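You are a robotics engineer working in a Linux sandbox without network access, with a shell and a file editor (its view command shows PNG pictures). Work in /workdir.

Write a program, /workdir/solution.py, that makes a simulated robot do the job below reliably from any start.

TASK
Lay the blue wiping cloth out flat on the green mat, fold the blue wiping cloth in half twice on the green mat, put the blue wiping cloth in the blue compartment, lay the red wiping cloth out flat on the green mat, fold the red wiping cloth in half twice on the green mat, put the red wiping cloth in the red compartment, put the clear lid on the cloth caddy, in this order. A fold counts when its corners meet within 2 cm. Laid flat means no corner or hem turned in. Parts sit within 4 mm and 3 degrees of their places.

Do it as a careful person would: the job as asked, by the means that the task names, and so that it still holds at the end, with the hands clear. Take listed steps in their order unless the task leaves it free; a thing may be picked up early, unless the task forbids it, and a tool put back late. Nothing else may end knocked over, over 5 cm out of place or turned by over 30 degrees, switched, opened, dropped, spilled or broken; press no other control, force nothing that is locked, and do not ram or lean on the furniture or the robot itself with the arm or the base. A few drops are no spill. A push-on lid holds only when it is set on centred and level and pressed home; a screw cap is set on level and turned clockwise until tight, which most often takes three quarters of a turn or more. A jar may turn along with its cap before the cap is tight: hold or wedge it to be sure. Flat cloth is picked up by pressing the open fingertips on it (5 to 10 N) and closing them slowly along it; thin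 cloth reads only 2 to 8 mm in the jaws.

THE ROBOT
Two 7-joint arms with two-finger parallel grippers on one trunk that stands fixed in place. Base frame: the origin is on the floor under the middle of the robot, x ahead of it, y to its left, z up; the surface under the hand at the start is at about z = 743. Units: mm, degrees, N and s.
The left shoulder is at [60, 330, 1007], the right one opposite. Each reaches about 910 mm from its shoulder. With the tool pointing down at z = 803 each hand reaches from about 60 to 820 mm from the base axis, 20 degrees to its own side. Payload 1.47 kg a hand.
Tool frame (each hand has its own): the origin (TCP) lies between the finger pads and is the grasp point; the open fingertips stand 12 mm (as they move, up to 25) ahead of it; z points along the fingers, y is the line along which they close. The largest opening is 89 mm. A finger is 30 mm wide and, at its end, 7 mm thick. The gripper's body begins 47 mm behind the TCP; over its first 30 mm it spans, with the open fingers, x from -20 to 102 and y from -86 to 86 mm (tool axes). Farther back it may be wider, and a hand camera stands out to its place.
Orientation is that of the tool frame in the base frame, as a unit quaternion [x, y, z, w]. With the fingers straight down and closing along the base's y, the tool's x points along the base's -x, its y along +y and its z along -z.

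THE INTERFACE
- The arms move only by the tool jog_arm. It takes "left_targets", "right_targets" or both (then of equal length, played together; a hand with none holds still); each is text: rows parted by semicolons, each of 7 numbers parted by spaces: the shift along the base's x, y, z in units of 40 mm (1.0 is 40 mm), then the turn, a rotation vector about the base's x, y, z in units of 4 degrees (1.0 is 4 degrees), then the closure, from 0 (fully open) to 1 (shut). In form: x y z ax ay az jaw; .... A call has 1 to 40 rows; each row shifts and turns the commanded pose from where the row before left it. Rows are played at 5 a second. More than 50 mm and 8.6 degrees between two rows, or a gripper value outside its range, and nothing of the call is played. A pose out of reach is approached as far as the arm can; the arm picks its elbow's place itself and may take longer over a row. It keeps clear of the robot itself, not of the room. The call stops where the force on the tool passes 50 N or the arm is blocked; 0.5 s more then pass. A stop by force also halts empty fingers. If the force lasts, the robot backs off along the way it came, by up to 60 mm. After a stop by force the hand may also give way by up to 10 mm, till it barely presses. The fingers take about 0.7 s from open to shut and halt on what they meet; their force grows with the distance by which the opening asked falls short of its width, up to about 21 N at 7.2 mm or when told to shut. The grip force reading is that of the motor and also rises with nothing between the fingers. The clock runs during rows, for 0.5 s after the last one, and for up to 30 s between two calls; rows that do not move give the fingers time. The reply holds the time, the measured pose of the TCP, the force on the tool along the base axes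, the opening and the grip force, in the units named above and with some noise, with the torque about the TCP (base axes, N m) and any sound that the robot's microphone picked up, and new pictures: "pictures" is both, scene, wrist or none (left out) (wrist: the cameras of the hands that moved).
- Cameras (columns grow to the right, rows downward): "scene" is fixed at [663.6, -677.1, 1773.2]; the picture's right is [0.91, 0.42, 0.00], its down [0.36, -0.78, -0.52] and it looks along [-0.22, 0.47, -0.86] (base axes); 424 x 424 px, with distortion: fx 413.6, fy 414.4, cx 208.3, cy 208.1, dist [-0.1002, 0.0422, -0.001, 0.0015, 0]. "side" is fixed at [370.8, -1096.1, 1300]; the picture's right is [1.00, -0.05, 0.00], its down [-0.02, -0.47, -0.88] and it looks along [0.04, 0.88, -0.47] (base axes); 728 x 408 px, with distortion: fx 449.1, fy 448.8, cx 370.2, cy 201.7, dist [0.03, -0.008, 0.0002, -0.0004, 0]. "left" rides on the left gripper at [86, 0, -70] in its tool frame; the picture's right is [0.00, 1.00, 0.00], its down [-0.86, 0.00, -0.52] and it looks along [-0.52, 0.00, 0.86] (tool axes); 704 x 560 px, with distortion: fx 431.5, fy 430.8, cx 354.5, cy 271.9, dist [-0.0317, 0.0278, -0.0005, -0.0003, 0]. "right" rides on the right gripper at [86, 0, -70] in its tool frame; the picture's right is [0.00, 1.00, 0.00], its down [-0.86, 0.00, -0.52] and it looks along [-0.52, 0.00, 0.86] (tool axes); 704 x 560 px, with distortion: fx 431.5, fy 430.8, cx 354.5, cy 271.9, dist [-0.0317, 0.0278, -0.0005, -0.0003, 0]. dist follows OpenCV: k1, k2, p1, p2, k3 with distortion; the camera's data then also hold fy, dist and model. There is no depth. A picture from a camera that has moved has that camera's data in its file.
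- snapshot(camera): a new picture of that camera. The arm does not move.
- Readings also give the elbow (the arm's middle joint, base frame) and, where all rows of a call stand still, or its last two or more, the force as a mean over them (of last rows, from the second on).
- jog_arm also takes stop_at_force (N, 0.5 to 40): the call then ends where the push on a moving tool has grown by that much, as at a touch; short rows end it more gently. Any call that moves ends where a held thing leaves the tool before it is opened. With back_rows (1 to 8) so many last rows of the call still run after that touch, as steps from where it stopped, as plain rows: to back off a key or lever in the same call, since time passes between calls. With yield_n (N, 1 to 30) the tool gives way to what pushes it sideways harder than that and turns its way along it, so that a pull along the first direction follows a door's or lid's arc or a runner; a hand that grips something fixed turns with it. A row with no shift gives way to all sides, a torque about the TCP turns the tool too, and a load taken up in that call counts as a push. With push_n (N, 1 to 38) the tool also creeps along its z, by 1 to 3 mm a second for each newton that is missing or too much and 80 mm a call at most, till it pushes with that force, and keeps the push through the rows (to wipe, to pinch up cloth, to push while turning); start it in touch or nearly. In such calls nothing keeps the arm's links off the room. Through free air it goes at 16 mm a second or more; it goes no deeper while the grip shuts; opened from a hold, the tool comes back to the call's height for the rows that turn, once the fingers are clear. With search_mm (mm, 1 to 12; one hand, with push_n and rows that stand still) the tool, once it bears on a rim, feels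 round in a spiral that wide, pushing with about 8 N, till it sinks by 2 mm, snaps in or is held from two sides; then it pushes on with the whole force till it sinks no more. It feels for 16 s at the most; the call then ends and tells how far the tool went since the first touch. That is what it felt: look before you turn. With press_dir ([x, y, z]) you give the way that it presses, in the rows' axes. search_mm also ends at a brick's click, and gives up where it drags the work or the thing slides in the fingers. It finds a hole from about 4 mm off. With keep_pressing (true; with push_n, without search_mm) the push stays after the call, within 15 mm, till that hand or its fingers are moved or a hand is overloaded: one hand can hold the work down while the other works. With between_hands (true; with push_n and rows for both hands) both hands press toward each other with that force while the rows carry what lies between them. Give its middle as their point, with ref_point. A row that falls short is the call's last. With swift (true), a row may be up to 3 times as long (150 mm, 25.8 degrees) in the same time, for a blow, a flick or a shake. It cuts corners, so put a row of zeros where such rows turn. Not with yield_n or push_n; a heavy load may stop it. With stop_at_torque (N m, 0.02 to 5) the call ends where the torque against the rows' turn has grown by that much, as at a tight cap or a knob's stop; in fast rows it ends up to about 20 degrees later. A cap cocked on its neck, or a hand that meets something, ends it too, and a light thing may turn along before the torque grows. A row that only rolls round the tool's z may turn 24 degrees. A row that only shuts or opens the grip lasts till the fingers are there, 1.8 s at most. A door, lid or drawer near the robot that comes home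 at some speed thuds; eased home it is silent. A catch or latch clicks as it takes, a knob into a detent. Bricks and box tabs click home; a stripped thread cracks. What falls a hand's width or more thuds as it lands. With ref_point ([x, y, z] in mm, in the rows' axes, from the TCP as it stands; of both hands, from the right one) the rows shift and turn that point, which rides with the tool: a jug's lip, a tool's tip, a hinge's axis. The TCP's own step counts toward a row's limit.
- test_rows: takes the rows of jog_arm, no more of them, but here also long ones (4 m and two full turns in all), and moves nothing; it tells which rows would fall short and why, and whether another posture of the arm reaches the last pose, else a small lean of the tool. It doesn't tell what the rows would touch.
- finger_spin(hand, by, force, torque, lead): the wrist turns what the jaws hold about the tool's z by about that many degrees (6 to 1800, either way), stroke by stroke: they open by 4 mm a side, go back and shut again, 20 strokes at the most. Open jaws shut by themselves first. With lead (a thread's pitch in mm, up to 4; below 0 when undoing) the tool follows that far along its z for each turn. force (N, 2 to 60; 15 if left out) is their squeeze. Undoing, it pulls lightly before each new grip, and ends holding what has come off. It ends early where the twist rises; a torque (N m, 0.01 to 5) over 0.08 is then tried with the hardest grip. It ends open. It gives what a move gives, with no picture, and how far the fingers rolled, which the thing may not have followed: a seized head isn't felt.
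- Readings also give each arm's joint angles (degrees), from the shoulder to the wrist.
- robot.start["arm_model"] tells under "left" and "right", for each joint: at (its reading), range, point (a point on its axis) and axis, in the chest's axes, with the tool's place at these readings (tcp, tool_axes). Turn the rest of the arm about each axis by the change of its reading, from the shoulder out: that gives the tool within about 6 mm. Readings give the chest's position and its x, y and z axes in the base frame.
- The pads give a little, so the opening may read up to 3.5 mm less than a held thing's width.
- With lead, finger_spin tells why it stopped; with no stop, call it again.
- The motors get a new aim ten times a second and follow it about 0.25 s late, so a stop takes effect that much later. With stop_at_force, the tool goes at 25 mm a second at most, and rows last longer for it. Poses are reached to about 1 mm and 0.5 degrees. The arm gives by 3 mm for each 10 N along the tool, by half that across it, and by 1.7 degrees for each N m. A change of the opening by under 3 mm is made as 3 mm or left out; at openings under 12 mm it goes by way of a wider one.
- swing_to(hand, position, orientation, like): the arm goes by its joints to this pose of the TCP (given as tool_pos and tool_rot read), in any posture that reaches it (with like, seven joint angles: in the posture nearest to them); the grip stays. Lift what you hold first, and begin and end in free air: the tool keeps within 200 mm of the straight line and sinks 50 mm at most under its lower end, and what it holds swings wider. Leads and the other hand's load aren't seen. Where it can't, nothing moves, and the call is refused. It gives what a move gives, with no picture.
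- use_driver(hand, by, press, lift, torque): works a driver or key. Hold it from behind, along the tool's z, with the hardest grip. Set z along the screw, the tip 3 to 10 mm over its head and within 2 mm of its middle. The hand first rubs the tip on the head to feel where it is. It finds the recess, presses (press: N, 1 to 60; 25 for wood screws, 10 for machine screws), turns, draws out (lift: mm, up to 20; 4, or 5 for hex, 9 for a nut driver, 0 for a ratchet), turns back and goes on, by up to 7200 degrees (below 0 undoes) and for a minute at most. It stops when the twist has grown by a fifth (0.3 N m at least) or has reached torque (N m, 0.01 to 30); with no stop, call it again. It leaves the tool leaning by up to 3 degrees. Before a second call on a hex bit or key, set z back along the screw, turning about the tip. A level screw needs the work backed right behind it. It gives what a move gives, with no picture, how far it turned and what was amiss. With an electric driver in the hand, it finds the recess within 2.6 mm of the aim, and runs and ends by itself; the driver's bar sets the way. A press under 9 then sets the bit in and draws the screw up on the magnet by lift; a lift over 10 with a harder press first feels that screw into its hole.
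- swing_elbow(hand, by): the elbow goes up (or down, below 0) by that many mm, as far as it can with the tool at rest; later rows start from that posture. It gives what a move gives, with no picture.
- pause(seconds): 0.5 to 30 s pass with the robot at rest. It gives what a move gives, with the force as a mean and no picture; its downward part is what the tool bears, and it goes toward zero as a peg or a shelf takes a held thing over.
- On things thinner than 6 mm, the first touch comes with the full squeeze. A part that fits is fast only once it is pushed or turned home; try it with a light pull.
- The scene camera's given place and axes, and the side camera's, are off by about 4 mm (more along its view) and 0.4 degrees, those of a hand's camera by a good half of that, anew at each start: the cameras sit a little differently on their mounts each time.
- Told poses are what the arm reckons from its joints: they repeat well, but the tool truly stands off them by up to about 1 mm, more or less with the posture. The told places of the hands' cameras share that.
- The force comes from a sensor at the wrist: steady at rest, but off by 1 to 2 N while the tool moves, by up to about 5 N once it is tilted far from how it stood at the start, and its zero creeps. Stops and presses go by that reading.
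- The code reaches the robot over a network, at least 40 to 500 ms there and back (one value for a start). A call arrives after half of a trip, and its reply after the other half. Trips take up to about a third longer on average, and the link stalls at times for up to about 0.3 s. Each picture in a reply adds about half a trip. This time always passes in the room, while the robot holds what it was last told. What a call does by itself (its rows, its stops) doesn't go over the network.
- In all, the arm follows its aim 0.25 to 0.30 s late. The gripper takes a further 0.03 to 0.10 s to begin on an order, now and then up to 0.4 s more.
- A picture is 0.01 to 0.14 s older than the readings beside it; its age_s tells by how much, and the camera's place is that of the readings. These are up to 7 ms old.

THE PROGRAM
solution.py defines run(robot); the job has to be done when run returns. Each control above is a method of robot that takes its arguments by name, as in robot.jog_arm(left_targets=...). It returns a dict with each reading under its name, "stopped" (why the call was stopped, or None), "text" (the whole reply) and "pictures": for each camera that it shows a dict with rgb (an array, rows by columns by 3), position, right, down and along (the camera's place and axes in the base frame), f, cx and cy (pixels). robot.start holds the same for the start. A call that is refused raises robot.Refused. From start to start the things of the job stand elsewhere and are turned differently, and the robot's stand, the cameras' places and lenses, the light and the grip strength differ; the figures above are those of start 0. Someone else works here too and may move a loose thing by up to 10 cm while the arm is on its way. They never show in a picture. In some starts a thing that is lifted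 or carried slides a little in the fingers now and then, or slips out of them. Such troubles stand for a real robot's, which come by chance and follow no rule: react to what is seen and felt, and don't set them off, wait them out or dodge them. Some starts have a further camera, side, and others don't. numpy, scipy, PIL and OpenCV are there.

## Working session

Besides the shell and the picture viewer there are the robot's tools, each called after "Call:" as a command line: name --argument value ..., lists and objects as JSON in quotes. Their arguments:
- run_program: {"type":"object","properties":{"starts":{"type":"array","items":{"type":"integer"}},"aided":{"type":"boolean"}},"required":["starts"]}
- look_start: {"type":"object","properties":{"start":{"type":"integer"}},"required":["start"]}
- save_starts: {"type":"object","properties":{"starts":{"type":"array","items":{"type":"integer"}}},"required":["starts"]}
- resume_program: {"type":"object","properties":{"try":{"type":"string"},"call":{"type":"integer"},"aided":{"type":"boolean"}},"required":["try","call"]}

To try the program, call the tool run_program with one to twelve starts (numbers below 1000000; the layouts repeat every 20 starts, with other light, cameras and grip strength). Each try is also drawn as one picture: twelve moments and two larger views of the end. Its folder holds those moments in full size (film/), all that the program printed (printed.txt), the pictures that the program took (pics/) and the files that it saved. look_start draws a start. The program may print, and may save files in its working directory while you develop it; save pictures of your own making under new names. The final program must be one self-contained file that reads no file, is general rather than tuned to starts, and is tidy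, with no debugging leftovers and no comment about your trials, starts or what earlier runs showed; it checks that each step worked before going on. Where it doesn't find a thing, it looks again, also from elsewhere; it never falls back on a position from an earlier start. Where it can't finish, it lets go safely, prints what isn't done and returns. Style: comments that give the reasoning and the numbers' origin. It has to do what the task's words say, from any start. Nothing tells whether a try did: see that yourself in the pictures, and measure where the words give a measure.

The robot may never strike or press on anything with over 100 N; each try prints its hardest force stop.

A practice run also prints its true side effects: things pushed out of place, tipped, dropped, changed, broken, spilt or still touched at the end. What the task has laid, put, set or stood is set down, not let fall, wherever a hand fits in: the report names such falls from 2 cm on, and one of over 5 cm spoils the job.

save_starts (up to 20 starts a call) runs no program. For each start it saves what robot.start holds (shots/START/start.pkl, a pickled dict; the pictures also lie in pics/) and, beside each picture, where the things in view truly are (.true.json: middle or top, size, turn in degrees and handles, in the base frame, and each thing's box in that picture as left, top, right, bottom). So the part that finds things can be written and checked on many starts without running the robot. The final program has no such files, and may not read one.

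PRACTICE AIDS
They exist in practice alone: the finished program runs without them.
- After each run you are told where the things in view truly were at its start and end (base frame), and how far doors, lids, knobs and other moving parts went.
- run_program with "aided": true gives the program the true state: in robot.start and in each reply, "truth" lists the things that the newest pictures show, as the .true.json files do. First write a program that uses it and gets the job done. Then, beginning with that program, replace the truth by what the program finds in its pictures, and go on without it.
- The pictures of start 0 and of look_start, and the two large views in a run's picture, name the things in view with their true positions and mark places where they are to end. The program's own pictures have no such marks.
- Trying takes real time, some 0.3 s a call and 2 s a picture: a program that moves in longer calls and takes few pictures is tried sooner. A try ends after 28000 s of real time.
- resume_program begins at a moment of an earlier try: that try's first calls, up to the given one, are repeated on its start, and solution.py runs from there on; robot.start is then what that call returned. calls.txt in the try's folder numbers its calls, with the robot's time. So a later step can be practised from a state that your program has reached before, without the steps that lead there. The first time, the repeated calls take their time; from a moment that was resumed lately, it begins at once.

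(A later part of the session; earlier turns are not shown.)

```bash
cd /workdir && cat src/a_motion.py src/c_cloth.py
```

```text
"""Lay out, fold twice and stow two wiping cloths, then put the lid on their caddy.

Units are mm, degrees and N, in the base frame. A pose is
[x, y, z of the shut fingertips, yaw, pitch, roll, opening].
"""
import cv2
import numpy as np
from scipy.ndimage import map_coordinates
from scipy.spatial.transform import Rotation

HANDS = ("left", "right")
OTHER = {"left": "right", "right": "left"}
OUTWARD = {"left": 1.0, "right": -1.0}
MAT_Z = 743.0       # top of the mat, as the task gives it
TABLE_Z = 740.0     # the mat is 3 mm thick
TRAVEL_Z = 840.0    # clears the caddy's rim (50 mm) and a crumpled cloth (60 mm)
TIP = 24.5          # shut fingertips ahead of the TCP
CAMERA = np.array([86.0, 0.0, -70.0 - TIP])  # hand camera from the fingertips, tool axes
LOOK_PITCH = 31.2   # the camera leans by this much, so this pitch points it straight down
REACH = 632.0       # shoulder to wrist: the links add up to 649, less a margin
GIVE = 0.33         # mm that the arm gives along the tool for each N
# Yaws that joint 7 allows (its range is 350 degrees, the middle is not at yaw 0).
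YAW_RANGE = {"left": (-15.0, 300.0), "right": (-300.0, 15.0)}
# Side by side the hands point their cameras the same way: facing cameras would meet.
PAIR_YAW = {"left": 90.0, "right": -270.0}


class Trouble(Exception):
    """A step did not work; the caller lets go, looks again and starts it anew."""


class FellShort(Trouble):
    """An arm met a joint's limit or its own body."""


# ---------------------------------------------------------------- geometry

def unit(v):
    v = np.asarray(v, float)
    return v / max(np.linalg.norm(v), 1e-9)


def length(v):
    return float(np.linalg.norm(v))


def across(v):
    """v turned by 90 degrees in the table's plane."""
    return np.array([-v[1], v[0]])


def heading(turn):
    return np.array([np.cos(np.radians(turn)), np.sin(np.radians(turn))])


def pose(xy, z, yaw, opening=0.0, pitch=0.0):
    return np.array([xy[0], xy[1], z, yaw, pitch, 0.0, opening], float)


def changed(p, by=(0, 0, 0), **fields):
    p = np.array(p, float)
    for name, value in fields.items():
        p[("x", "y", "z", "yaw", "pitch", "roll", "opening").index(name)] = value
    p[:3] += by
    return p


FINGERS_DOWN = np.diag([-1.0, 1.0, -1.0])


def orientation(yaw, pitch, roll):
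    return FINGERS_DOWN @ Rotation.from_euler("ZYX", [-yaw, pitch, roll], degrees=True).as_matrix()


def yaw_for(hand, ridge, near):
    """The yaw next to `near` that lays the fingers' width along the line `ridge`."""
    low, high = YAW_RANGE[hand]
    yaws = np.degrees(np.arctan2(ridge[1], ridge[0])) + 180.0 * np.arange(-3, 4)
    yaws = yaws[(yaws >= low) & (yaws <= high)]
    return float(yaws[np.argmin(abs(yaws - near))])


def tip_shortfall(opening):
    """How far open fingertips stand behind shut ones: they swing on 55 mm links."""
    return TIP + 30.0 - np.sqrt(55.0 ** 2 - (opening / 2 - 9.0) ** 2)


def hand_balls(tcp, axes, opening):
    """The hand as balls (centres, radii): fingers, body, camera, its strut, box, wrist."""
    half = opening / 2
    balls = np.array([
        [0, half + 6, 5, 19], [0, -half - 6, 5, 19], [0, half + 22, -40, 22],
        [0, -half - 22, -40, 22], [0, 22, -70, 40], [0, -22, -70, 40], [0, 0, -125, 52],
        [88, 0, -78, 22], [58, 0, -105, 14], [-48, 0, -95, 27], [0, 0, -185, 46],
        [0, 0, -245, 52], [0, 0, -280, 52]], float)
    return tcp + balls[:, :3] @ axes.T, balls[:, 3]


# ---------------------------------------------------------------- motion

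class Arms:
    """Turns poses into jog rows and keeps the two hands off each other."""

    def __init__(self, robot):
        self.robot = robot
        self.reading = dict(robot.start)
        self.shoulder = {h: np.array([60.0, 330.0 * s, 1007.0]) for h, s in zip(HANDS, (1, -1))}
        self.pose, self.aim = {}, {}
        for hand in HANDS:
            width = self.width(hand)
            self.pose[hand] = pose((0, 0), 0, 0, width if width > 12 else 0.0)
            self.resync(hand)

    def width(self, hand):
        return self.reading[hand + "_grip_width"]

    def force(self, hand):
        return np.array(self.reading[hand + "_contact_force"], float)

    def axes(self, hand):
        return Rotation.from_quat(self.reading[hand + "_tool_rot"]).as_matrix()

    def tip(self, hand):
        return np.array(self.reading[hand + "_tool_pos"]) + TIP * self.axes(hand)[:, 2]

    def resync(self, hand):
        """After a stop the rows go on from where the hand is, not from where it was sent."""
        axes, force, p = self.axes(hand), self.force(hand), self.pose[hand]
        p[:3] = self.tip(hand) - GIVE / 2 * (force + axes[:, 2] * (force @ axes[:, 2]))
        turn, p[4], p[5] = Rotation.from_matrix(FINGERS_DOWN @ axes).as_euler("ZYX", degrees=True)
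        # Joint 7 reads about -135 at yaw 0; that tells which full turn the yaw is in.
        rough = OUTWARD[hand] * (self.reading[hand + "_joint angles"][6] + 135.0)
        p[3] = rough + (-turn - rough + 180) % 360 - 180
        self.aim[hand] = (p[:3] - TIP * axes[:, 2], axes)

    def stretch_of(self, hand, tip, axes):
        """Shoulder to wrist. The wrist lies 247 behind the TCP and 76 off the tool's axis."""
        v = self.shoulder[hand] - (tip - (TIP + 247.0) * axes[:, 2])
        along = v @ axes[:, 2]
        return np.hypot(along, np.sqrt(max(v @ v - along ** 2, 0.0)) - 76.0)

    def reaches(self, hand, xy):
        """Whether the hand gets to the table there with its fingers straight down."""
        away = length(np.asarray(xy) - self.shoulder[hand][:2])
        return away > 170 and self.stretch_of(hand, np.array([*xy, MAT_Z]), FINGERS_DOWN) <= REACH

    def frame(self, hand, p):
        """TCP and axes of a pose. Beyond the reach, the fingers lean outward to get there."""
        axes = orientation(*p[3:6])
        if self.stretch_of(hand, p[:3], axes) > REACH:
            hinge = np.cross(unit([*(p[:2] - self.shoulder[hand][:2]), 0]), [0, 0, 1])
            low, high = 0.0, np.radians(50)
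            for _ in range(9):
                lean = (low + high) / 2
                leant = Rotation.from_rotvec(hinge * lean).as_matrix() @ axes
                low, high = (lean, high) if self.stretch_of(hand, p[:3], leant) > REACH else (low, lean)
            axes = leant
        return p[:3] - TIP * axes[:, 2], axes

    def gap(self, poses):
        """Free space between the hands; a hand that is not named stays where it is."""
        both = {**self.pose, **poses}
        (a, ra), (b, rb) = (hand_balls(*self.frame(h, both[h]), both[h][6]) for h in HANDS)
        return float((np.linalg.norm(a[:, None] - b, axis=2) - ra[:, None] - rb).min())

    def plan(self, ways, step, hold):
        """Rows (one pose for each hand) through the waypoints, `step` mm apart at most."""
        ways = {h: np.atleast_2d(np.array(w, float)) for h, w in ways.items()}
        rows, at = [], {h: self.pose[h] for h in ways}
        for i in range(max(map(len, ways.values()))):
            to = {h: w[min(i, len(w) - 1)] for h, w in ways.items()}
            count = 1
            for h in ways:
                lean = [Rotation.from_matrix(self.frame(h, p)[1] @ orientation(*p[3:6]).T)
                        for p in (at[h], to[h])]
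                turn = length((to[h] - at[h])[3:6]) + 1.5 * np.degrees((lean[0] * lean[1].inv()).magnitude())
                # A row may be 50 mm and 8.6 degrees long.
                count = max(count, length((to[h] - at[h])[:3]) / step, turn / 8.0)
            count = int(np.ceil(count - 1e-6))
            rows += [{h: at[h] + (to[h] - at[h]) * k / count for h in ways} for k in range(1, count + 1)]
            at = to
        return rows + [at] * hold

    def is_clear(self, rows):
        limit = min(6.0, self.gap({}) - 1.0)
        return all(self.gap(row) >= limit for row in rows)

    def jog_rows(self, rows):
        """Rows as numbers for jog_arm, with the frames they lead to; long ones are split."""
        out, aim = [], dict(self.aim)
        for row in rows:
            goal = {h: self.frame(h, p) for h, p in row.items()}
            steps = {h: (tcp - aim[h][0], Rotation.from_matrix(axes @ aim[h][1].T).as_rotvec(degrees=True))
                     for h, (tcp, axes) in goal.items()}
            parts = int(max(max(length(s) / 49.5, length(t) / 8.5) for s, t in steps.values())) + 1
            numbers = {h: [*(s / 40 / parts), *(t / 4 / parts), np.clip(1 - row[h][6] / 89, 0, 1)]
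                       for h, (s, t) in steps.items()}
            for k in range(1, parts + 1):
                frames = {h: (aim[h][0] + s * k / parts,
                              Rotation.from_rotvec(t * k / parts, degrees=True).as_matrix() @ aim[h][1])
                          for h, (s, t) in steps.items()}
                out.append((row, numbers, frames))
            aim.update(goal)
        return out

    def move(self, ways, step=44.0, hold=0, **options):
        """Play the waypoints of one hand or both. Returns whether a touch ended the call."""
        rows = self.plan(ways, step, hold)
        if not self.is_clear(rows):
            raise Trouble("the hands would touch each other")
        rows = self.jog_rows(rows)
        for first in range(0, len(rows), 40):
            part = rows[first:first + 40]
            targets = {h + "_targets": ";".join(" ".join("%.5f" % v for v in numbers[h])
                                                for _, numbers, _ in part) for h in ways}
            reply = self.robot.jog_arm(**targets, **options)
            self.reading.update(reply)
            astray = False
            for h in ways:
                self.pose[h], self.aim[h] = part[-1][0][h].copy(), part[-1][2][h]
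                turned = np.degrees(Rotation.from_matrix(self.axes(h) @ self.aim[h][1].T).magnitude())
                off = length(self.tip(h) - self.pose[h][:3]) - GIVE * length(self.force(h))
                if reply["stopped"] or off > 6 or turned > 4 or "push_n" in options:
                    self.resync(h)
                    astray = astray or off > 15 or turned > 20
            if reply["stopped"] and "stop_at_force" in options:
                return True
            if reply["stopped"]:
                raise Trouble(reply["stopped"])
            if astray:
                raise FellShort("an arm fell short of its way")
        return False

    def shift(self, hands, by=(0, 0, 0), step=44.0, hold=0, **fields):
        self.move({h: changed(self.pose[h], by, **fields) for h in hands}, step, hold)

    def spin(self, hand, yaw):
        """Turn an empty upright hand on the spot: rows that only roll may be 24 degrees."""
        p = self.pose[hand]
        count = int(abs(yaw - p[3]) / 23) + 1
        rows = [{hand: changed(p, yaw=y)} for y in np.linspace(p[3], yaw, count + 1)[1:]]
        upright = self.aim[hand][1][2, 2] < -0.9999 and self.frame(hand, p)[1][2, 2] < -0.9999
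        if upright and self.is_clear(rows):
            row = "0 0 0 0 0 %.5f %.5f" % ((yaw - p[3]) / count / 4, np.clip(1 - p[6] / 89, 0, 1))
            turn = Rotation.from_euler("z", yaw - p[3], degrees=True).as_matrix()
            self.reading.update(self.robot.jog_arm(**{hand + "_targets": ";".join([row] * count)}))
            self.pose[hand], self.aim[hand] = rows[-1][hand], (self.aim[hand][0], turn @ self.aim[hand][1])
            if self.reading["stopped"] or length(self.axes(hand) - self.aim[hand][1]) > 0.1:
                self.resync(hand)

    def raise_elbows(self, hands=HANDS):
        """To spare a far turned wrist an arm drops its elbow inward, into the other arm's way."""
        for hand in hands:
            self.reading.update(self.robot.swing_elbow(hand=hand, by=250.0))

    def travel(self, goals):
        """Take empty hands to their goals; an arm that falls short tries on from where it got."""
        for last in (False, False, True):
            try:
                return self.travel_once(goals)
            except FellShort:
                if last:
                    raise
                self.raise_elbows()

    def travel_once(self, goals):
        """Go over everything on the table, or straight if the goal is close by."""
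        low = [h for h in goals if self.pose[h][2] < TRAVEL_Z - 15]
        if low and any(abs(goals[h][3] - self.pose[h][3]) > 110 for h in low):
            self.shift(low, z=TRAVEL_Z)
        for h, goal in goals.items():
            if abs(goal[3] - self.pose[h][3]) > 110:
                self.spin(h, goal[3])

        def way(h):
            here, goal = self.pose[h], goals[h]
            if length((goal - here)[:4]) < 25:
                return [goal]
            points = [changed(here, z=TRAVEL_Z)] if here[2] < TRAVEL_Z - 15 else []
            return points + ([changed(goal, z=TRAVEL_Z)] if goal[2] < TRAVEL_Z - 15 else []) + [goal]

        if self.is_clear(self.plan({h: way(h) for h in goals}, 46.0, 0)):
            self.move({h: way(h) for h in goals}, 46.0)
            return
        # One after the other, beginning with the hand that has its way free.
        for h in sorted(goals, key=lambda h: not self.is_clear(self.plan({h: way(h)}, 46.0, 0))):
            self.move({h: way(h)}, 46.0)

    def picture(self, camera):
        reply = self.robot.snapshot(camera=camera)
        self.reading.update(reply)
        shot = dict(reply["pictures"][camera])
        if camera in HANDS:
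            shot["hand"] = (self.tip(camera), self.axes(camera), self.width(camera))
        return shot


def look_pose(xy, height, yaw):
    """Puts the hand's camera `height` over xy, looking straight down past open fingers."""
    # The fingers stand in one side of the picture; the shift moves xy away from them.
    xy = np.asarray(xy) + 0.09 * height * np.array([np.cos(np.radians(yaw)), np.sin(np.radians(yaw))])
    tip = np.array([*xy, MAT_Z + height]) - orientation(yaw, LOOK_PITCH, 0) @ CAMERA
    return pose(tip, tip[2], yaw, 89.0, LOOK_PITCH)


# ---------------------------------------------------------------- handling cloth

HELD = 1.0          # shut jaws read 0, a pinch of cloth 1.5 or more
DROP = SIDE - 40    # a cloth hangs this far from pinches 22 mm inside its edge: they gather 18


def yaw_along(hand, way):
    """The yaw that puts the camera on the side `way`, or the nearest that the wrist allows."""
    low, high = YAW_RANGE[hand]
    middle = (low + high) / 2
    yaw = np.degrees(np.arctan2(-way[1], -way[0]))
    return float(np.clip(middle + (yaw - middle + 180) % 360 - 180, low, high))


def ramp(drop, doubt, shallow=4.0):
    """Travel and height of a hand that lays down a cloth that hangs by drop +- doubt.

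    A hem tucks under if the cloth is stood on it. So the way falls by only 1 in `shallow`
    while the hem may be touching down. It never gets steeper than 1 in 1, for then the
    hand would pay out more cloth than it covers ground, and that makes a pleat.
    """
    rod = drop - doubt
    points = [(0.0, drop + doubt)]
    for z, run in ((rod - 6, shallow), (0.8 * rod - 5, 2.0), (35.0, 1.0), (30.0, 3.0)):
        points.append((points[-1][0] + run * (points[-1][1] - z), z))
    return points


def roll_for(yaw, way, lean):
    """The roll that makes the fingertips trail by `lean` when the hand goes along `way`."""
    return lean * np.sign(np.array([-np.sin(np.radians(yaw)), np.cos(np.radians(yaw))]) @ way)


class Handling:
    """What the hands can do with a cloth: pinch, hang, stretch, lay down, let go, smooth."""

    def __init__(self, arms):
        self.arms = arms

    def touch(self, poses, press):
        """Set the fingertips down on the cloth; returns poses that push by `press` (hand -> N)."""
        arms, down = self.arms, {}
        for h, p in poses.items():
            # Fingertips on cloth stand 2 mm over what it lies on; leaning ones stand on a corner.
            corner = 15 * abs(arms.frame(h, p)[1][2, 0])
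            down[h] = changed(p, (0, 0, 2 + corner - tip_shortfall(p[6]) - GIVE * press[h]))
        arms.travel({h: changed(p, (0, 0, 14 + GIVE * press[h])) for h, p in down.items()})
        zero = {h: arms.force(h)[2] for h in poses}
        for _ in range(5):
            arms.move(down, 8.0, hold=1)
            push = {h: arms.force(h)[2] - zero[h] for h in poses}
            down = {h: changed(down[h], (0, 0, GIVE * (f - press[h]) - 0.7 * (f < 1))) for h, f in push.items()}
            if all(max(1.0, press[h] / 3) <= f <= press[h] + 6 for h, f in push.items()):
                return down
        raise Trouble("the fingertips do not come to rest on the cloth")

    def pinch(self, holds, opening=36.0, press=4.0, floor=MAT_Z, pitch=0.0):
        """Press the open fingertips on the cloth, close them along it, and lift a little.

        A narrow, light pinch takes the top layer alone; a wide, firm one takes all layers.
        """
        poses, ways = {h: pose(xy, floor, yaw, opening, pitch) for h, (xy, yaw) in holds.items()}, {}
        for h, p in self.touch(poses, dict.fromkeys(holds, press)).items():
            # Openings under 12 mm go by way of a wider one, so the steps end at 13. The
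            # slight turns keep the rows at their pace, and z follows the fingers' swing.
            widths = [*np.linspace(opening, 13, int(opening / 9)), 0, 0, 0]
            way = [changed(p, (0, 0, tip_shortfall(opening) - tip_shortfall(w)), opening=w,
                           yaw=p[3] + 0.6 * (k % 2)) for k, w in enumerate(widths, 1)]
            ways[h] = way + [changed(way[-1], (0, 0, up)) for up in (8, 20)]
        self.arms.move(ways)
        self.check_holds(holds)

    def check_holds(self, hands):
        for h in hands:
            if self.arms.width(h) < HELD:
                raise Trouble("the %s hand holds no cloth" % h)

    def let_go(self, hands, opening=40.0):
        """Open where the hands are; rise slowly until the fingers are off the cloth."""
        self.arms.move({h: [changed(self.arms.pose[h], (0, 0, up), opening=opening)
                            for up in (1, 2, 10, 90)] for h in hands})

    def slip_off(self, hands, way):
        """Let go of a fold with leaning fingers: forward first, or they would flick it back."""
        self.arms.move({h: [changed(self.arms.pose[h], (*(u * np.asarray(way)), up), opening=18.0)
                            for u, up in ((1, 1), (3, 2), (14, 5), (30, 14), (36, 80))] for h in hands})

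    def stretch(self):
        """Part the hands until the cloth is taut; returns how far apart they may stay."""
        arms = self.arms
        line = unit((arms.pose["left"] - arms.pose["right"])[:2])
        arms.move({h: changed(arms.pose[h], (*(90 * OUTWARD[h] * line), 30)) for h in HANDS},
                  4.8, stop_at_force=V["pull"])
        self.check_holds(HANDS)
        # The stop comes 0.25 s late, which is about 5 mm for each hand.
        return length((arms.pose["left"] - arms.pose["right"])[:2]) - 10

    def carry_pair(self, middle, z, span, yaws=None, lean=0.0):
        """Lift a cloth by both hands, `span` apart, to hang along y.

        The hands turn with the line between them, unless their yaws are given.
        """
        arms = self.arms
        left, right = arms.pose["left"][:2], arms.pose["right"][:2]
        here, turn = (left + right) / 2, np.arctan2(*(left - right))
        yaws = yaws or {h: arms.pose[h][3] + np.degrees(turn) for h in HANDS}
        # A camera between the hands needs 200 mm of span and two need 240; else their hands lean apart.
        inward = [h for h in HANDS if abs(yaws[h]) < 180]
        pitch = {h: np.clip(0.6 * (160 + 40 * len(inward) - span), 0, 28) * (h in inward) for h in HANDS}
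        ways = {h: [] for h in HANDS}
        for part, rise in ((0.0, 0.08), (0.25, 0.5), (0.5, 0.75), (0.75, 0.92), (1.0, 1.0)):
            line = np.array([np.sin(turn * (1 - part)), np.cos(turn * (1 - part))])
            for h in HANDS:
                p = arms.pose[h]
                to = pose(here + part * (middle - here) + OUTWARD[h] * span / 2 * line, p[2] + rise * (z - p[2]),
                          p[3] + part * (yaws[h] - p[3]), 0.0, min(1.0, 0.5 + rise) * pitch[h])
                ways[h].append(changed(to, roll=part * roll_for(yaws[h], (1, 0), lean)))
        arms.move(ways, 46.0, hold=1)
        self.check_holds(HANDS)

    def lay(self, hands, way, points, land=2.0, step=28.0, back=12.0):
        """Draw a hanging cloth down along `way` by a ramp of (travel, height) points."""
        arms, way = self.arms, np.asarray(way, float)
        # Going back while landing leaves slack, so that the held part is not pulled under.
        end = points[-1][0]
        points = [*points, (end - back / 3, 22), (end - back * 2 / 3, 16), (end - back, land + 4), (end - back, land)]
        arms.move({h: [changed(arms.pose[h], (*(u * way), 0), z=MAT_Z + z) for u, z in points]
                   for h in hands}, step)
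        self.check_holds(hands)

    def stroke(self, hand, start, stroke, pin):
        """Stroke the cloth outward with shut fingertips while the other hand pins it down."""
        arms, other = self.arms, OTHER[hand]
        # The pinning hand comes from its own side and leans that way, to keep the wrists apart.
        poses = {hand: pose(start, MAT_Z + 1, yaw_for(hand, across(stroke), 90 * OUTWARD[hand])),
                 other: pose(pin, MAT_Z + 1, 90 * OUTWARD[other], 0.0, 25.0)}
        ready = {hand: changed(poses[hand], z=TRAVEL_Z),
                 other: changed(poses[other], (0, 190 * OUTWARD[other], 0), z=TRAVEL_Z)}
        arms.travel(ready)
        down = self.touch(poses, {hand: 3.0, other: 9.0})
        arms.move(down)
        # The stack under the fingertips gets thinner on the way, so the robot keeps the push up.
        arms.move({hand: changed(down[hand], (*stroke, 0))}, 7.0, push_n=V["wipe"])
        arms.move({hand: changed(arms.pose[hand], z=TRAVEL_Z),
                   other: [changed(arms.pose[other], z=MAT_Z + 50), ready[other]]})
```

```bash
cd /workdir && cat src/d_job.py
```

```text
# ---------------------------------------------------------------- the job

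LOOK_YAW = {"left": 90.0, "right": -150.0}
V = dict(lean=0.0, shallow=5.0, taut=0.0, step=24.0, bias=0.0, w=60.0, out=2.0, press=10.0, back=0.0, pull=3.5, wipe=4.0)
OPEN = 0.72 * SEEN ** 2  # ridges and a pleat cover up a quarter at most; more is a flap


class Job:
    def __init__(self, robot):
        self.robot = robot
        self.arms = Arms(robot)
        self.hands = Handling(self.arms)
        self.mat = None
        self.places = {}

    # ---- looking

    def aside(self, hand):
        """Where a hand waits outside the other's view of the mat."""
        return pose((self.mat[0] - 60, self.mat[1] + 340 * OUTWARD[hand]), 900, self.arms.pose[hand][3], 40.0)

    def make_room(self, hand):
        """Send the other hand aside if it is not there yet."""
        goal = self.aside(OTHER[hand])
        if length((goal - self.arms.pose[OTHER[hand]])[:3]) > 20:
            self.arms.travel({OTHER[hand]: goal})

    def look(self, hand, xy, height=420.0, alone=False):
        """A top view round xy. The other hand steps aside unless this one moves `alone`."""
        goals = {hand: look_pose(xy, height, LOOK_YAW[hand])}
        if not alone:
            goals[OTHER[hand]] = self.aside(OTHER[hand])
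        self.arms.travel(goals)
        return TopView(self.arms.picture(hand), xy)

    def find_mat(self):
        guess = np.array([480.0, 0.0])
        views = [TopView(shot, guess, (400, 500)) for shot in self.robot.start["pictures"].values()]
        seen = [p for v in views for p in v.patches(colour_mask(v.rgb, "green"), 15000)]
        self.mat = max(seen, key=lambda p: p.area).centre if seen else guess
        for _ in range(3):
            view = self.look("right", self.mat, 430.0)
            mat = view.patches(colour_mask(view.rgb, "green"), 15000)[0]
            guess, (self.mat, _, self.mat_size) = self.mat, mat.box()
            if length(self.mat - guess) < 40:
                break
        # The cloth is worked on a little toward the robot, where both hands reach all of it.
        self.middle = self.mat + [-12.0, np.clip(-0.1 * self.mat[1], -8, 8)]
        self.caddy = self.mat + [0, -300]

    def cloth_in(self, view, colour):
        found = [p for p in view.cloths(colour) if p.area > 6000 and p.centre[1] > self.mat[1] - 200
                 and p.centre[0] > self.mat[0] - 260]
        return min(found, key=lambda p: length(p.centre - self.mat), default=None)

    def find_cloth(self, colour):
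        place = self.places.get(colour, self.mat + [0, 300])
        for _ in range(3):
            hand = "left" if place[1] > self.mat[1] + 120 else "right"
            cloth = self.cloth_in(self.look(hand, place), colour)
            if cloth is None:
                raise Trouble("the %s cloth is not in view" % colour)
            off, place = length(cloth.centre - place), cloth.centre
            centred = off < 150
            self.places[colour] = place
            if cloth.whole and centred or off < 30:
                break
        return cloth

    def held_cloth(self, colour, hand, xy):
        cloth = self.cloth_in(self.look(hand, xy, 380.0, alone=True), colour)
        if cloth is None:
            raise Trouble("the %s cloth is not where it was laid" % colour)
        return cloth

    # ---- laying flat

    def floor(self, xy):
        return MAT_Z if (abs(xy - self.mat) < self.mat_size / 2 + 15).all() else TABLE_Z

    def corner_hold(self, hand, cloth, corner, edge):
        """Place and yaw for a pinch at a corner, its ridge along the edge that leaves by `edge`.

        26 mm in from that edge, the outer fingertip just stands on the hem. As in a pair
        of hands, the left hand has its camera over the edge, the right one away from it.
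        """
        side = corner.ahead + corner.behind
        inward = across(edge) * np.sign(across(edge) @ side)
        spot = cloth.foothold(corner.place + 20 * edge + 26 * inward, edge, 36.0)
        return spot, yaw_along(hand, OUTWARD[hand] * edge)

    def next_hold(self, hand, cloth):
        """The best corner for this hand while the other one holds on, or None."""
        arms, options = self.arms, []
        held = arms.pose[OTHER[hand]][:2]
        for corner in cloth.corners():
            toward = unit(held - corner.place)
            for edge in (corner.ahead, corner.behind):
                spot, yaw = self.corner_hold(hand, cloth, corner, edge)
                # A corner that lies in line with the hands is the one that was just let go.
                fresh = self.released is None or length(spot - self.released) > 70
                if fresh and arms.reaches(hand, spot) and all(
                        arms.gap({hand: pose(spot, MAT_Z + up, yaw, 36.0)}) > 8 for up in (0, 35, 70, 100)):
                    options.append((corner.doubt - edge @ toward + abs(yaw - PAIR_YAW[hand]) / 90, spot, yaw))
        return min(options, key=lambda o: o[0])[1:] if options else None

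    def trail(self, colour, cloth):
        """Lift a heap by its best corner in the left hand and draw it out long over the mat."""
        arms, hands = self.arms, self.hands
        corners = [c for c in cloth.corners() if arms.reaches("left", c.place + 33 * c.inward)]
        if not corners:
            raise Trouble("no corner of the %s cloth is within reach" % colour)
        corner = min(corners, key=lambda c: c.doubt)
        self.make_room("left")
        edge = max((corner.ahead, corner.behind), key=lambda e: abs(e[1]))
        spot = self.corner_hold("left", cloth, corner, edge)[0]
        hands.pinch({"left": (spot, yaw_for("left", edge, 90.0))}, floor=self.floor(spot))
        self.places[colour] = self.middle
        held, spot = arms.pose["left"], self.mat + [0, 40]
        side_look = pose(spot - [45, 250], MAT_Z + 160, -100.0, 89.0, 85.0)
        arms.move({"left": [changed(held, z=MAT_Z + 200), pose(spot, MAT_Z + 375, PAIR_YAW["left"])],
                   "right": [changed(side_look, pitch=50.0), side_look]}, hold=1)
        hands.check_holds(["left"])
        drop = hanging_length(arms.picture("right"), arms.tip("left"), colour, self.mat)
        way, lane = ramp(drop, 18), self.mat + [-90, -160]
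        arms.move({"left": pose(lane, MAT_Z + way[0][1], PAIR_YAW["left"]),
                   "right": pose(lane - [0, 330], MAT_Z + 240, -120.0, 89.0, LOOK_PITCH)}, hold=2)
        hands.lay(["left"], (0, 1), way, land=8.0, step=34.0)
        return self.held_cloth(colour, "right", arms.pose["left"][:2] - [0, 250])

    def lay_pair(self, way, points, span, yaws=None, step=34.0):
        """Lay a cloth from both hands so that it would lie in the middle of the mat."""
        # The way begins no nearer than 185 mm, where the hands would meet the arms' feet.
        start = max(self.middle[0] + (80 - points[-1][0]) * way, 185.0)
        self.hands.carry_pair(np.array([start, self.middle[1]]), MAT_Z + points[0][1], span, yaws)
        self.hands.lay(HANDS, (way, 0), points, step=step)

    def unfurl(self, colour, cloth):
        """Open a heap so that a hem lies free.

        Drawn out by one corner, it ends in the opposite one. Laid down from these two it is
        a triangle, whose tip is a third corner; from that and its neighbour it falls open.
        """
        arms, hands = self.arms, self.hands
        cloth, self.released = self.trail(colour, cloth), None
        for hand, way in (("right", 1), ("left", -1), ("right", 1)):
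            hold = self.next_hold(hand, cloth)
            if hold is None:
                break
            hands.pinch({hand: hold}, floor=self.floor(hold[0]))
            span = hands.stretch()
            print("span %.0f" % span)
            if span < 150:
                raise Trouble("the hands hold the cloth too near together")
            # Pinches at the ends of an edge are 230 apart, those across the cloth 290 or more.
            diagonal = span > 255
            self.lay_pair(way, ramp(172, 24) if diagonal else ramp(DROP - 12, 14), span, PAIR_YAW)
            if not diagonal:
                break
            free = OTHER[hand]
            self.released = arms.pose[free][:2]
            hands.let_go([free])
            arms.raise_elbows([hand])
            cloth = self.held_cloth(colour, free, self.middle + [-20 * way, 40 * OUTWARD[free]])
        hands.let_go([h for h in HANDS if arms.pose[h][6] == 0])

    def hem_holds(self, cloth):
        """The best two pinches on one hem, and the side (1 far, -1 near) that it has to go to."""
        arms, options = self.arms, []
        for doubt, first, last in cloth.hems():
            edge = unit(last - first)
            spots = [cloth.foothold(end + 20 * s * edge + 26 * across(edge), edge, 36.0, 40)
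                     for end, s in ((first, 1), (last, -1))]
            # The cloth has to trail on the side that it lies on now, or the held hem turns over.
            for way in (1, -1):
                spot = dict(zip(("right", "left"), spots[::way]))
                turn = np.degrees(np.arctan2(*(way * edge)))
                if abs(turn) > 105 or not all(arms.reaches(h, spot[h]) for h in HANDS):
                    continue
                for rank, ends in enumerate(((90, -270), (90, -90), (270, -90), (270, -270))):
                    yaws = {h: end - turn for h, end in zip(HANDS, ends)}
                    if (all(YAW_RANGE[h][0] <= yaws[h] <= YAW_RANGE[h][1] for h in HANDS)
                            and arms.gap({h: pose(spot[h], MAT_Z, yaws[h], 36.0) for h in HANDS}) > 10):
                        options.append((doubt + abs(turn) / 45 + rank / 4, {h: (spot[h], yaws[h]) for h in HANDS}, way))
        return min(options, key=lambda o: o[0])[1:] if options else (None, None)

    def lay_by_hem(self, holds, way):
        """Take a hem by both ends and lay the cloth down anew; the rest falls open."""
        self.hands.pinch(holds, press=5.0, floor=min(self.floor(xy) for xy, _ in holds.values()))
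        self.lay_pair(way, ramp(DROP, 9), length(holds["left"][0] - holds["right"][0]) - 1, step=26.0)
        self.hands.let_go(HANDS)

    def smooth(self, cloth, way):
        """Stroke out the pleat that the pinches have left along the hem on side `way`."""
        centre, axis, size = cloth.box()
        for hand in HANDS:
            out, side = way * axis, OUTWARD[hand] * across(axis)
            reach_out, reach_side = (cloth.outline - centre) @ out, (cloth.outline - centre) @ side
            wide = reach_side[reach_out > size[0] / 2 - 70].max()
            lane = reach_out[abs(reach_side - wide + 22) < 8]
            if (lane > 0).any() and (lane < 0).any():
                far, near = np.median(lane[lane > 0]), np.median(lane[lane < 0])
                # The stroke is as long as that side is short; beyond that the fingertips slip.
                short = SEEN - (far - near)
                if short > 6:
                    start = centre + (far - 11) * out + (wide - 21) * side
                    self.hands.stroke(hand, start, min(short + 6, 70) * out, start - 165 * out - 25 * side)

    def on_mat(self, cloth):
        return bool((abs(cloth.outline - self.mat) < self.mat_size / 2 + 3).all())

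    def is_flat(self, cloth):
        sides, cut, dent = cloth.measures()
        return cloth.whole and self.on_mat(cloth) and sides.min() > SEEN - 13 and cut < 11 and dent < 14

    def lay_flat(self, colour):
        cloth, misses = self.find_cloth(colour), 0
        for _ in range(8):
            if self.is_flat(cloth):
                return cloth
            holds, way = self.hem_holds(cloth)
            if holds is None or misses > 1:
                self.unfurl(colour, cloth)
                cloth, misses = self.find_cloth(colour), 0
                continue
            self.lay_by_hem(holds, way)
            self.places[colour] = self.middle
            cloth = self.find_cloth(colour)
            misses += cloth.area < OPEN
            for _ in range(2):
                if cloth.area > OPEN and not self.is_flat(cloth):
                    area = cloth.area
                    self.smooth(cloth, way)
                    cloth = self.find_cloth(colour)
                    if cloth.area < area + 0.01 * SEEN ** 2:
                        break
        if not self.is_flat(cloth):
            raise Trouble("the %s cloth does not come flat" % colour)
        return cloth

    # ---- folding

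    def fold_first(self, cloth):
        """Lift the cloth along its middle line, so that the halves hang together, and lay it down."""
        hands = self.hands
        ends = cloth.square()
        left, right = (ends[0] + ends[1]) / 2, (ends[2] + ends[3]) / 2
        line = unit(right - left)
        bias = V["bias"] * across(line)
        hands.pinch({"left": (left + 22 * line + bias, yaw_along("left", line)),
                     "right": (right - 22 * line + bias, yaw_along("right", line))}, 45.0, 7.0)
        points = ramp(SIDE / 2 - 20, 9, V["shallow"])
        end = np.clip(500, self.mat[0] - 35, self.mat[0] + 45)
        hands.carry_pair(np.array([end - points[-1][0], self.middle[1]]), MAT_Z + points[0][1],
                         length(right - left) - 44 + V["taut"], lean=V["lean"])
        hands.lay(HANDS, (1, 0), points, land=4.0 + V["lean"] / 6, step=V["step"], back=V["back"])
        hands.slip_off(HANDS, (1, 0))

    def fold_second(self, cloth):
        """The same across the strip. The hands lean apart to find room so close together."""
        arms, hands = self.arms, self.hands
        ends = cloth.square()
        far, near = (ends[1] + ends[2]) / 2, (ends[0] + ends[3]) / 2
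        line = unit(far - near)
        # The far end goes to the hand whose shoulder is nearer.
        side = dict(zip(HANDS, (1, -1) if self.mat[1] > 20 else (-1, 1)))
        middle, half = (far + near) / 2 - V["bias"] * across(line), length(far - near) / 2 - 29
        holds = {h: (middle + s * half * line, yaw_along(h, s * line)) for h, s in side.items()}
        arms.travel({h: pose(xy + 70 * side[h] * line, TRAVEL_Z, yaw, V["w"], -20.0) for h, (xy, yaw) in holds.items()})
        hands.pinch(holds, V["w"], V["press"], MAT_Z + 2, -20.0)
        points = ramp(SIDE / 2 - V["w"] / 2 + 7, 9, V["shallow"])
        start, ways = np.array([middle[0], self.mat[1] + points[-1][0] - 60]), {}
        for h, s in side.items():
            top = pose(start + [s * (half + V["taut"] / 2), 0], MAT_Z + points[0][1], yaw_along(h, (s, 0)), 0.0, -20.0)
            ways[h] = [changed(arms.pose[h], z=top[2]), changed(top, roll=roll_for(top[3], (0, -1), V["lean"]))]
        arms.move(ways, 32.0, hold=1)
        hands.check_holds(HANDS)
        hands.lay(HANDS, (0, -1), points, land=12.0 + V["lean"] / 6, step=V["step"], back=V["back"])
        hands.slip_off(HANDS, (0, -1))
        arms.move({h: changed(arms.pose[h], (60 * s, 0, 30)) for h, s in side.items()})

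    # ---- stowing

    def find_compartment(self, colour):
        """Centre of a compartment's coloured floor, seen from straight above."""
        place = self.mat + [-95 if colour == "blue" else 85, -305]
        for _ in range(3):
            view = self.look("right", place, 330.0)
            floors = [p for p in view.patches(colour_mask(view.rgb, colour), 15000) if length(p.centre - place) < 180]
            if not floors:
                raise Trouble("the %s compartment is not in view" % colour)
            off, place = length(floors[0].box()[0] - place), floors[0].box()[0]
            if off < 40:
                return place
        return place

    def stow(self, cloth, place):
        """Take the packet by its last fold and draw it over the rim into the compartment."""
        arms, hands = self.arms, self.hands
        ends = cloth.square()
        back, hem = (ends[2] + ends[3]) / 2, (ends[0] + ends[1]) / 2
        line = unit(ends[2] - ends[3])
        self.make_room("right")
        hands.pinch({"right": (back + (V["w"] / 2 - V["out"]) * across(line), yaw_along("right", line))},
                    V["w"], V["press"], MAT_Z + 4)
        tail = length(hem - back) - V["w"] + V["out"]
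        wall, end = place + [0, 88], tail + 18
        way = [pose(wall - [0, u], MAT_Z + z, -180.0) for u, z in
               ((-55, tail + 25), (0, tail + 8), (0.4 * tail, 46 + 0.35 * tail), (0.8 * tail, 60),
                (end - 6, 42), (end + 4, 24), (end + 4, 11))]
        arms.move({"right": [changed(arms.pose["right"], z=way[0][2]), way[0]]}, 30.0, hold=1)
        hands.check_holds(["right"])
        arms.move({"right": way[1:]}, 16.0)
        hands.check_holds(["right"])
        arms.move({"right": [changed(way[-1], (0, -u, up), opening=20.0) for u, up in ((1, 0), (3, 1), (12, 6), (14, 30), (10, 110))]})

    # ---- the lid

    def locate(self, name, place, finder):
        """What `finder` tells of a rigid thing. Two looks from opposite sides cancel the camera's error."""
        self.make_room("right")
        for shift, height in (((0, 0), 350), ((0, 0), 480), ((130, -60), 480), ((-90, -60), 480), ((0, 120), 480)):
            finds, aim = [], place + shift
            for _ in range(5):
                # The first look is from the side that the wrist is turned to already.
                yaw = -270.0 if (self.arms.pose["right"][3] < -180) != bool(finds) else -90.0
                self.arms.travel({"right": look_pose(aim, height, yaw)})
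                found = finder(self.arms.picture("right"), aim)
                if found is None:
                    break
                centred = height == 350 and length(found[:2] - aim) < (18 if finds else 45)
                finds, aim, height = finds + [found] if centred else [], found[:2], 350
                if len(finds) == 2:
                    return np.mean(finds, 0)
        raise Trouble("the %s is not to be found" % name)

    def feel_down(self, p, lowest):
        """Go down from the pose p to the first touch; returns the fingertips' height there."""
        self.arms.travel({"right": p})
        if not self.arms.move({"right": changed(p, z=lowest)}, 5.0, stop_at_force=4.0):
            return lowest
        return self.arms.tip("right")[2] + tip_shortfall(p[6])

    def take_lid(self, lid, foot):
        """Grip the knob as deep as the lid allows; the lid's foot is no higher than `foot`."""
        arms = self.arms
        # The fingers close along the lid's length, so that its long ends cannot dip.
        above = pose(lid, foot + 46, lid[2] - 90, 60.0, lid[3])
        top = self.feel_down(above, TABLE_Z)
        # Shutting fingers grow longer, so the tips are set 2 mm over the lid as they will be then.
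        arms.move({"right": [changed(above, z=top + 2), changed(above, z=top + 2, opening=0.0)]}, hold=3)
        print('grip', top, arms.width('right'))
        if abs(arms.width("right") - KNOB) > 4:
            raise Trouble("the knob is not in the fingers")

    def set_lid(self, place, foot):
        """Carry the lid low to a place (x, y, turn) and set it down with its foot at that height."""
        arms = self.arms
        held = arms.pose["right"]
        # 16 mm over the rim leave room for a lid that sinks in the fingers.
        over = pose(place, max(RIM_Z + 28, held[2] + 20), place[2] - 90)
        arms.move({"right": [changed(held, z=over[2]), over]}, 30.0, hold=1)
        if abs(arms.width("right") - KNOB) > 4:
            raise Trouble("the lid has slipped")
        over = changed(over, (*(place[:2] - arms.tip("right")[:2]), 0))
        arms.move({"right": changed(over, z=foot + PLATE - 6)}, 3.0, stop_at_force=4.0)
        print('touch', (arms.tip('right') - [*place[:2], foot + PLATE + 2]).round(1))
        self.release_lid()

    def release_lid(self):
        p = changed(self.arms.pose["right"], z=self.arms.tip("right")[2], opening=60.0)
        self.arms.move({"right": [p, p, p, changed(p, (0, 0, 45))]})

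    def jiggle_lid(self, caddy):
        """Push the knob 4 mm each way between loose fingers: the lip drops in as it passes its seat."""
        for turn in (caddy[2], caddy[2] - 90):
            over = pose(caddy, RIM_Z + 50, turn - 90, 60.0)
            self.feel_down(over, RIM_Z + PLATE + 4)
            loose = changed(self.arms.pose["right"], opening=KNOB + 5)
            way = [changed(loose, (*(u * heading(turn)), 0)) for u in (0, 0, 6.5, 6.5, -6.5, -6.5, 0)]
            self.arms.move({"right": way + [changed(loose, opening=60.0), over]}, 4.5)

    def lid_is_home(self, caddy):
        """A lid that is not in its seat has its lip on the rim, 7 mm higher, at one of two opposite corners."""
        corner = 150 * heading(caddy[2]) + 60 * across(heading(caddy[2]))
        tops = [self.feel_down(pose(caddy[:2] + s * corner, RIM_Z + 18, caddy[2] - 90), RIM_Z - 3) for s in (1, -1)]
        self.arms.shift(["right"], z=TRAVEL_Z + 10)
        print('tops', tops)
        return all(abs(top - SEAT_Z - PLATE) < 3 for top in tops)

    def close_caddy(self):
        place, spare = self.caddy[:2] + [40, -240], None
        for _ in range(7):
            lid = self.locate("lid", place, lid_in)
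            print('lid', lid.round(1), _thing(self.arms, 'clear lid'))
            try:
                if spare is not None and (abs(lid[:2] - self.caddy[:2]) < LID - 5).all():
                    # It lies wrong on the caddy, or leans on it: back to the table, to begin anew.
                    self.take_lid(lid, RIM_Z)
                    self.set_lid(spare, TABLE_Z)
                else:
                    spare = lid if spare is None else spare
                    self.caddy = self.locate("caddy", self.caddy[:2], caddy_in)
                    self.take_lid(lid, TABLE_Z)
                    self.set_lid(self.caddy, SEAT_Z)
                    for _ in range(2):
                        if self.lid_is_home(self.caddy):
                            return
                        self.jiggle_lid(self.caddy)
                    if self.lid_is_home(self.caddy):
                        return
            except Trouble:
                fail()
                self.release_lid()
            place = self.arms.pose["right"][:2].copy()
        raise Trouble("the lid is not on the caddy")

    def recover(self):
        """Set down what the hands hold, over the mat, and open them."""
        arms = self.arms
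        holding = [h for h in HANDS if arms.pose[h][6] == 0 and arms.width(h) >= HELD]
        for h in set(HANDS) - set(holding):
            if arms.pose[h][2] < TRAVEL_Z - 15:
                self.hands.let_go([h])
            arms.travel({h: self.aside(h)})
        if holding:
            here = np.mean([arms.pose[h][:3] for h in holding], 0)
            # Going down on a slope draws the cloth out long instead of heaping it up.
            shift = self.middle - here[:2]
            shift += unit(shift) * np.clip(here[2] - MAT_Z - length(shift), 0, 100)
            arms.move({h: changed(arms.pose[h], (*shift, 0), z=MAT_Z + 14, roll=0.0) for h in holding}, 30.0)
            self.hands.let_go(holding)


def hanging_length(shot, top, colour, mat):
    """How far a cloth hangs below the point `top`, in a picture from the side."""
    sideways = unit(np.cross([0, 0, 1], top - shot["position"]))
    down, aside = np.mgrid[0:top[2] - MAT_Z, -130:131].astype(float)
    points = top + aside[..., None] * sideways - down[..., None] * np.array([0, 0, 1.0])
    rgb = cv2.remap(shot["rgb"], project(shot, points).astype(np.float32), None, cv2.INTER_LINEAR)
    # Only the table round the mat counts as background: beyond it stand other coloured things.
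    sight = points - shot["position"]
    behind = shot["position"] + sight * ((MAT_Z - shot["position"][2]) / np.minimum(sight[..., 2:], -1))
    clear = (behind[..., 0] > mat[0] - 225) & (np.linalg.norm(behind[..., :2] - mat, axis=-1) < 640)
    mask = cv2.morphologyEx((colour_mask(rgb, colour) & clear).astype(np.uint8), cv2.MORPH_OPEN, disc(3))
    count, _, stats, _ = cv2.connectedComponentsWithStats(cv2.morphologyEx(mask, cv2.MORPH_CLOSE, disc(11)))
    if count < 2:
        return 200.0  # it ends above that background, and no cloth hangs much shorter
    part = stats[1 + np.argmax(stats[1:, cv2.CC_STAT_AREA])]
    return float(part[cv2.CC_STAT_TOP] + part[cv2.CC_STAT_HEIGHT]) + 4  # the pale hem goes unseen
```

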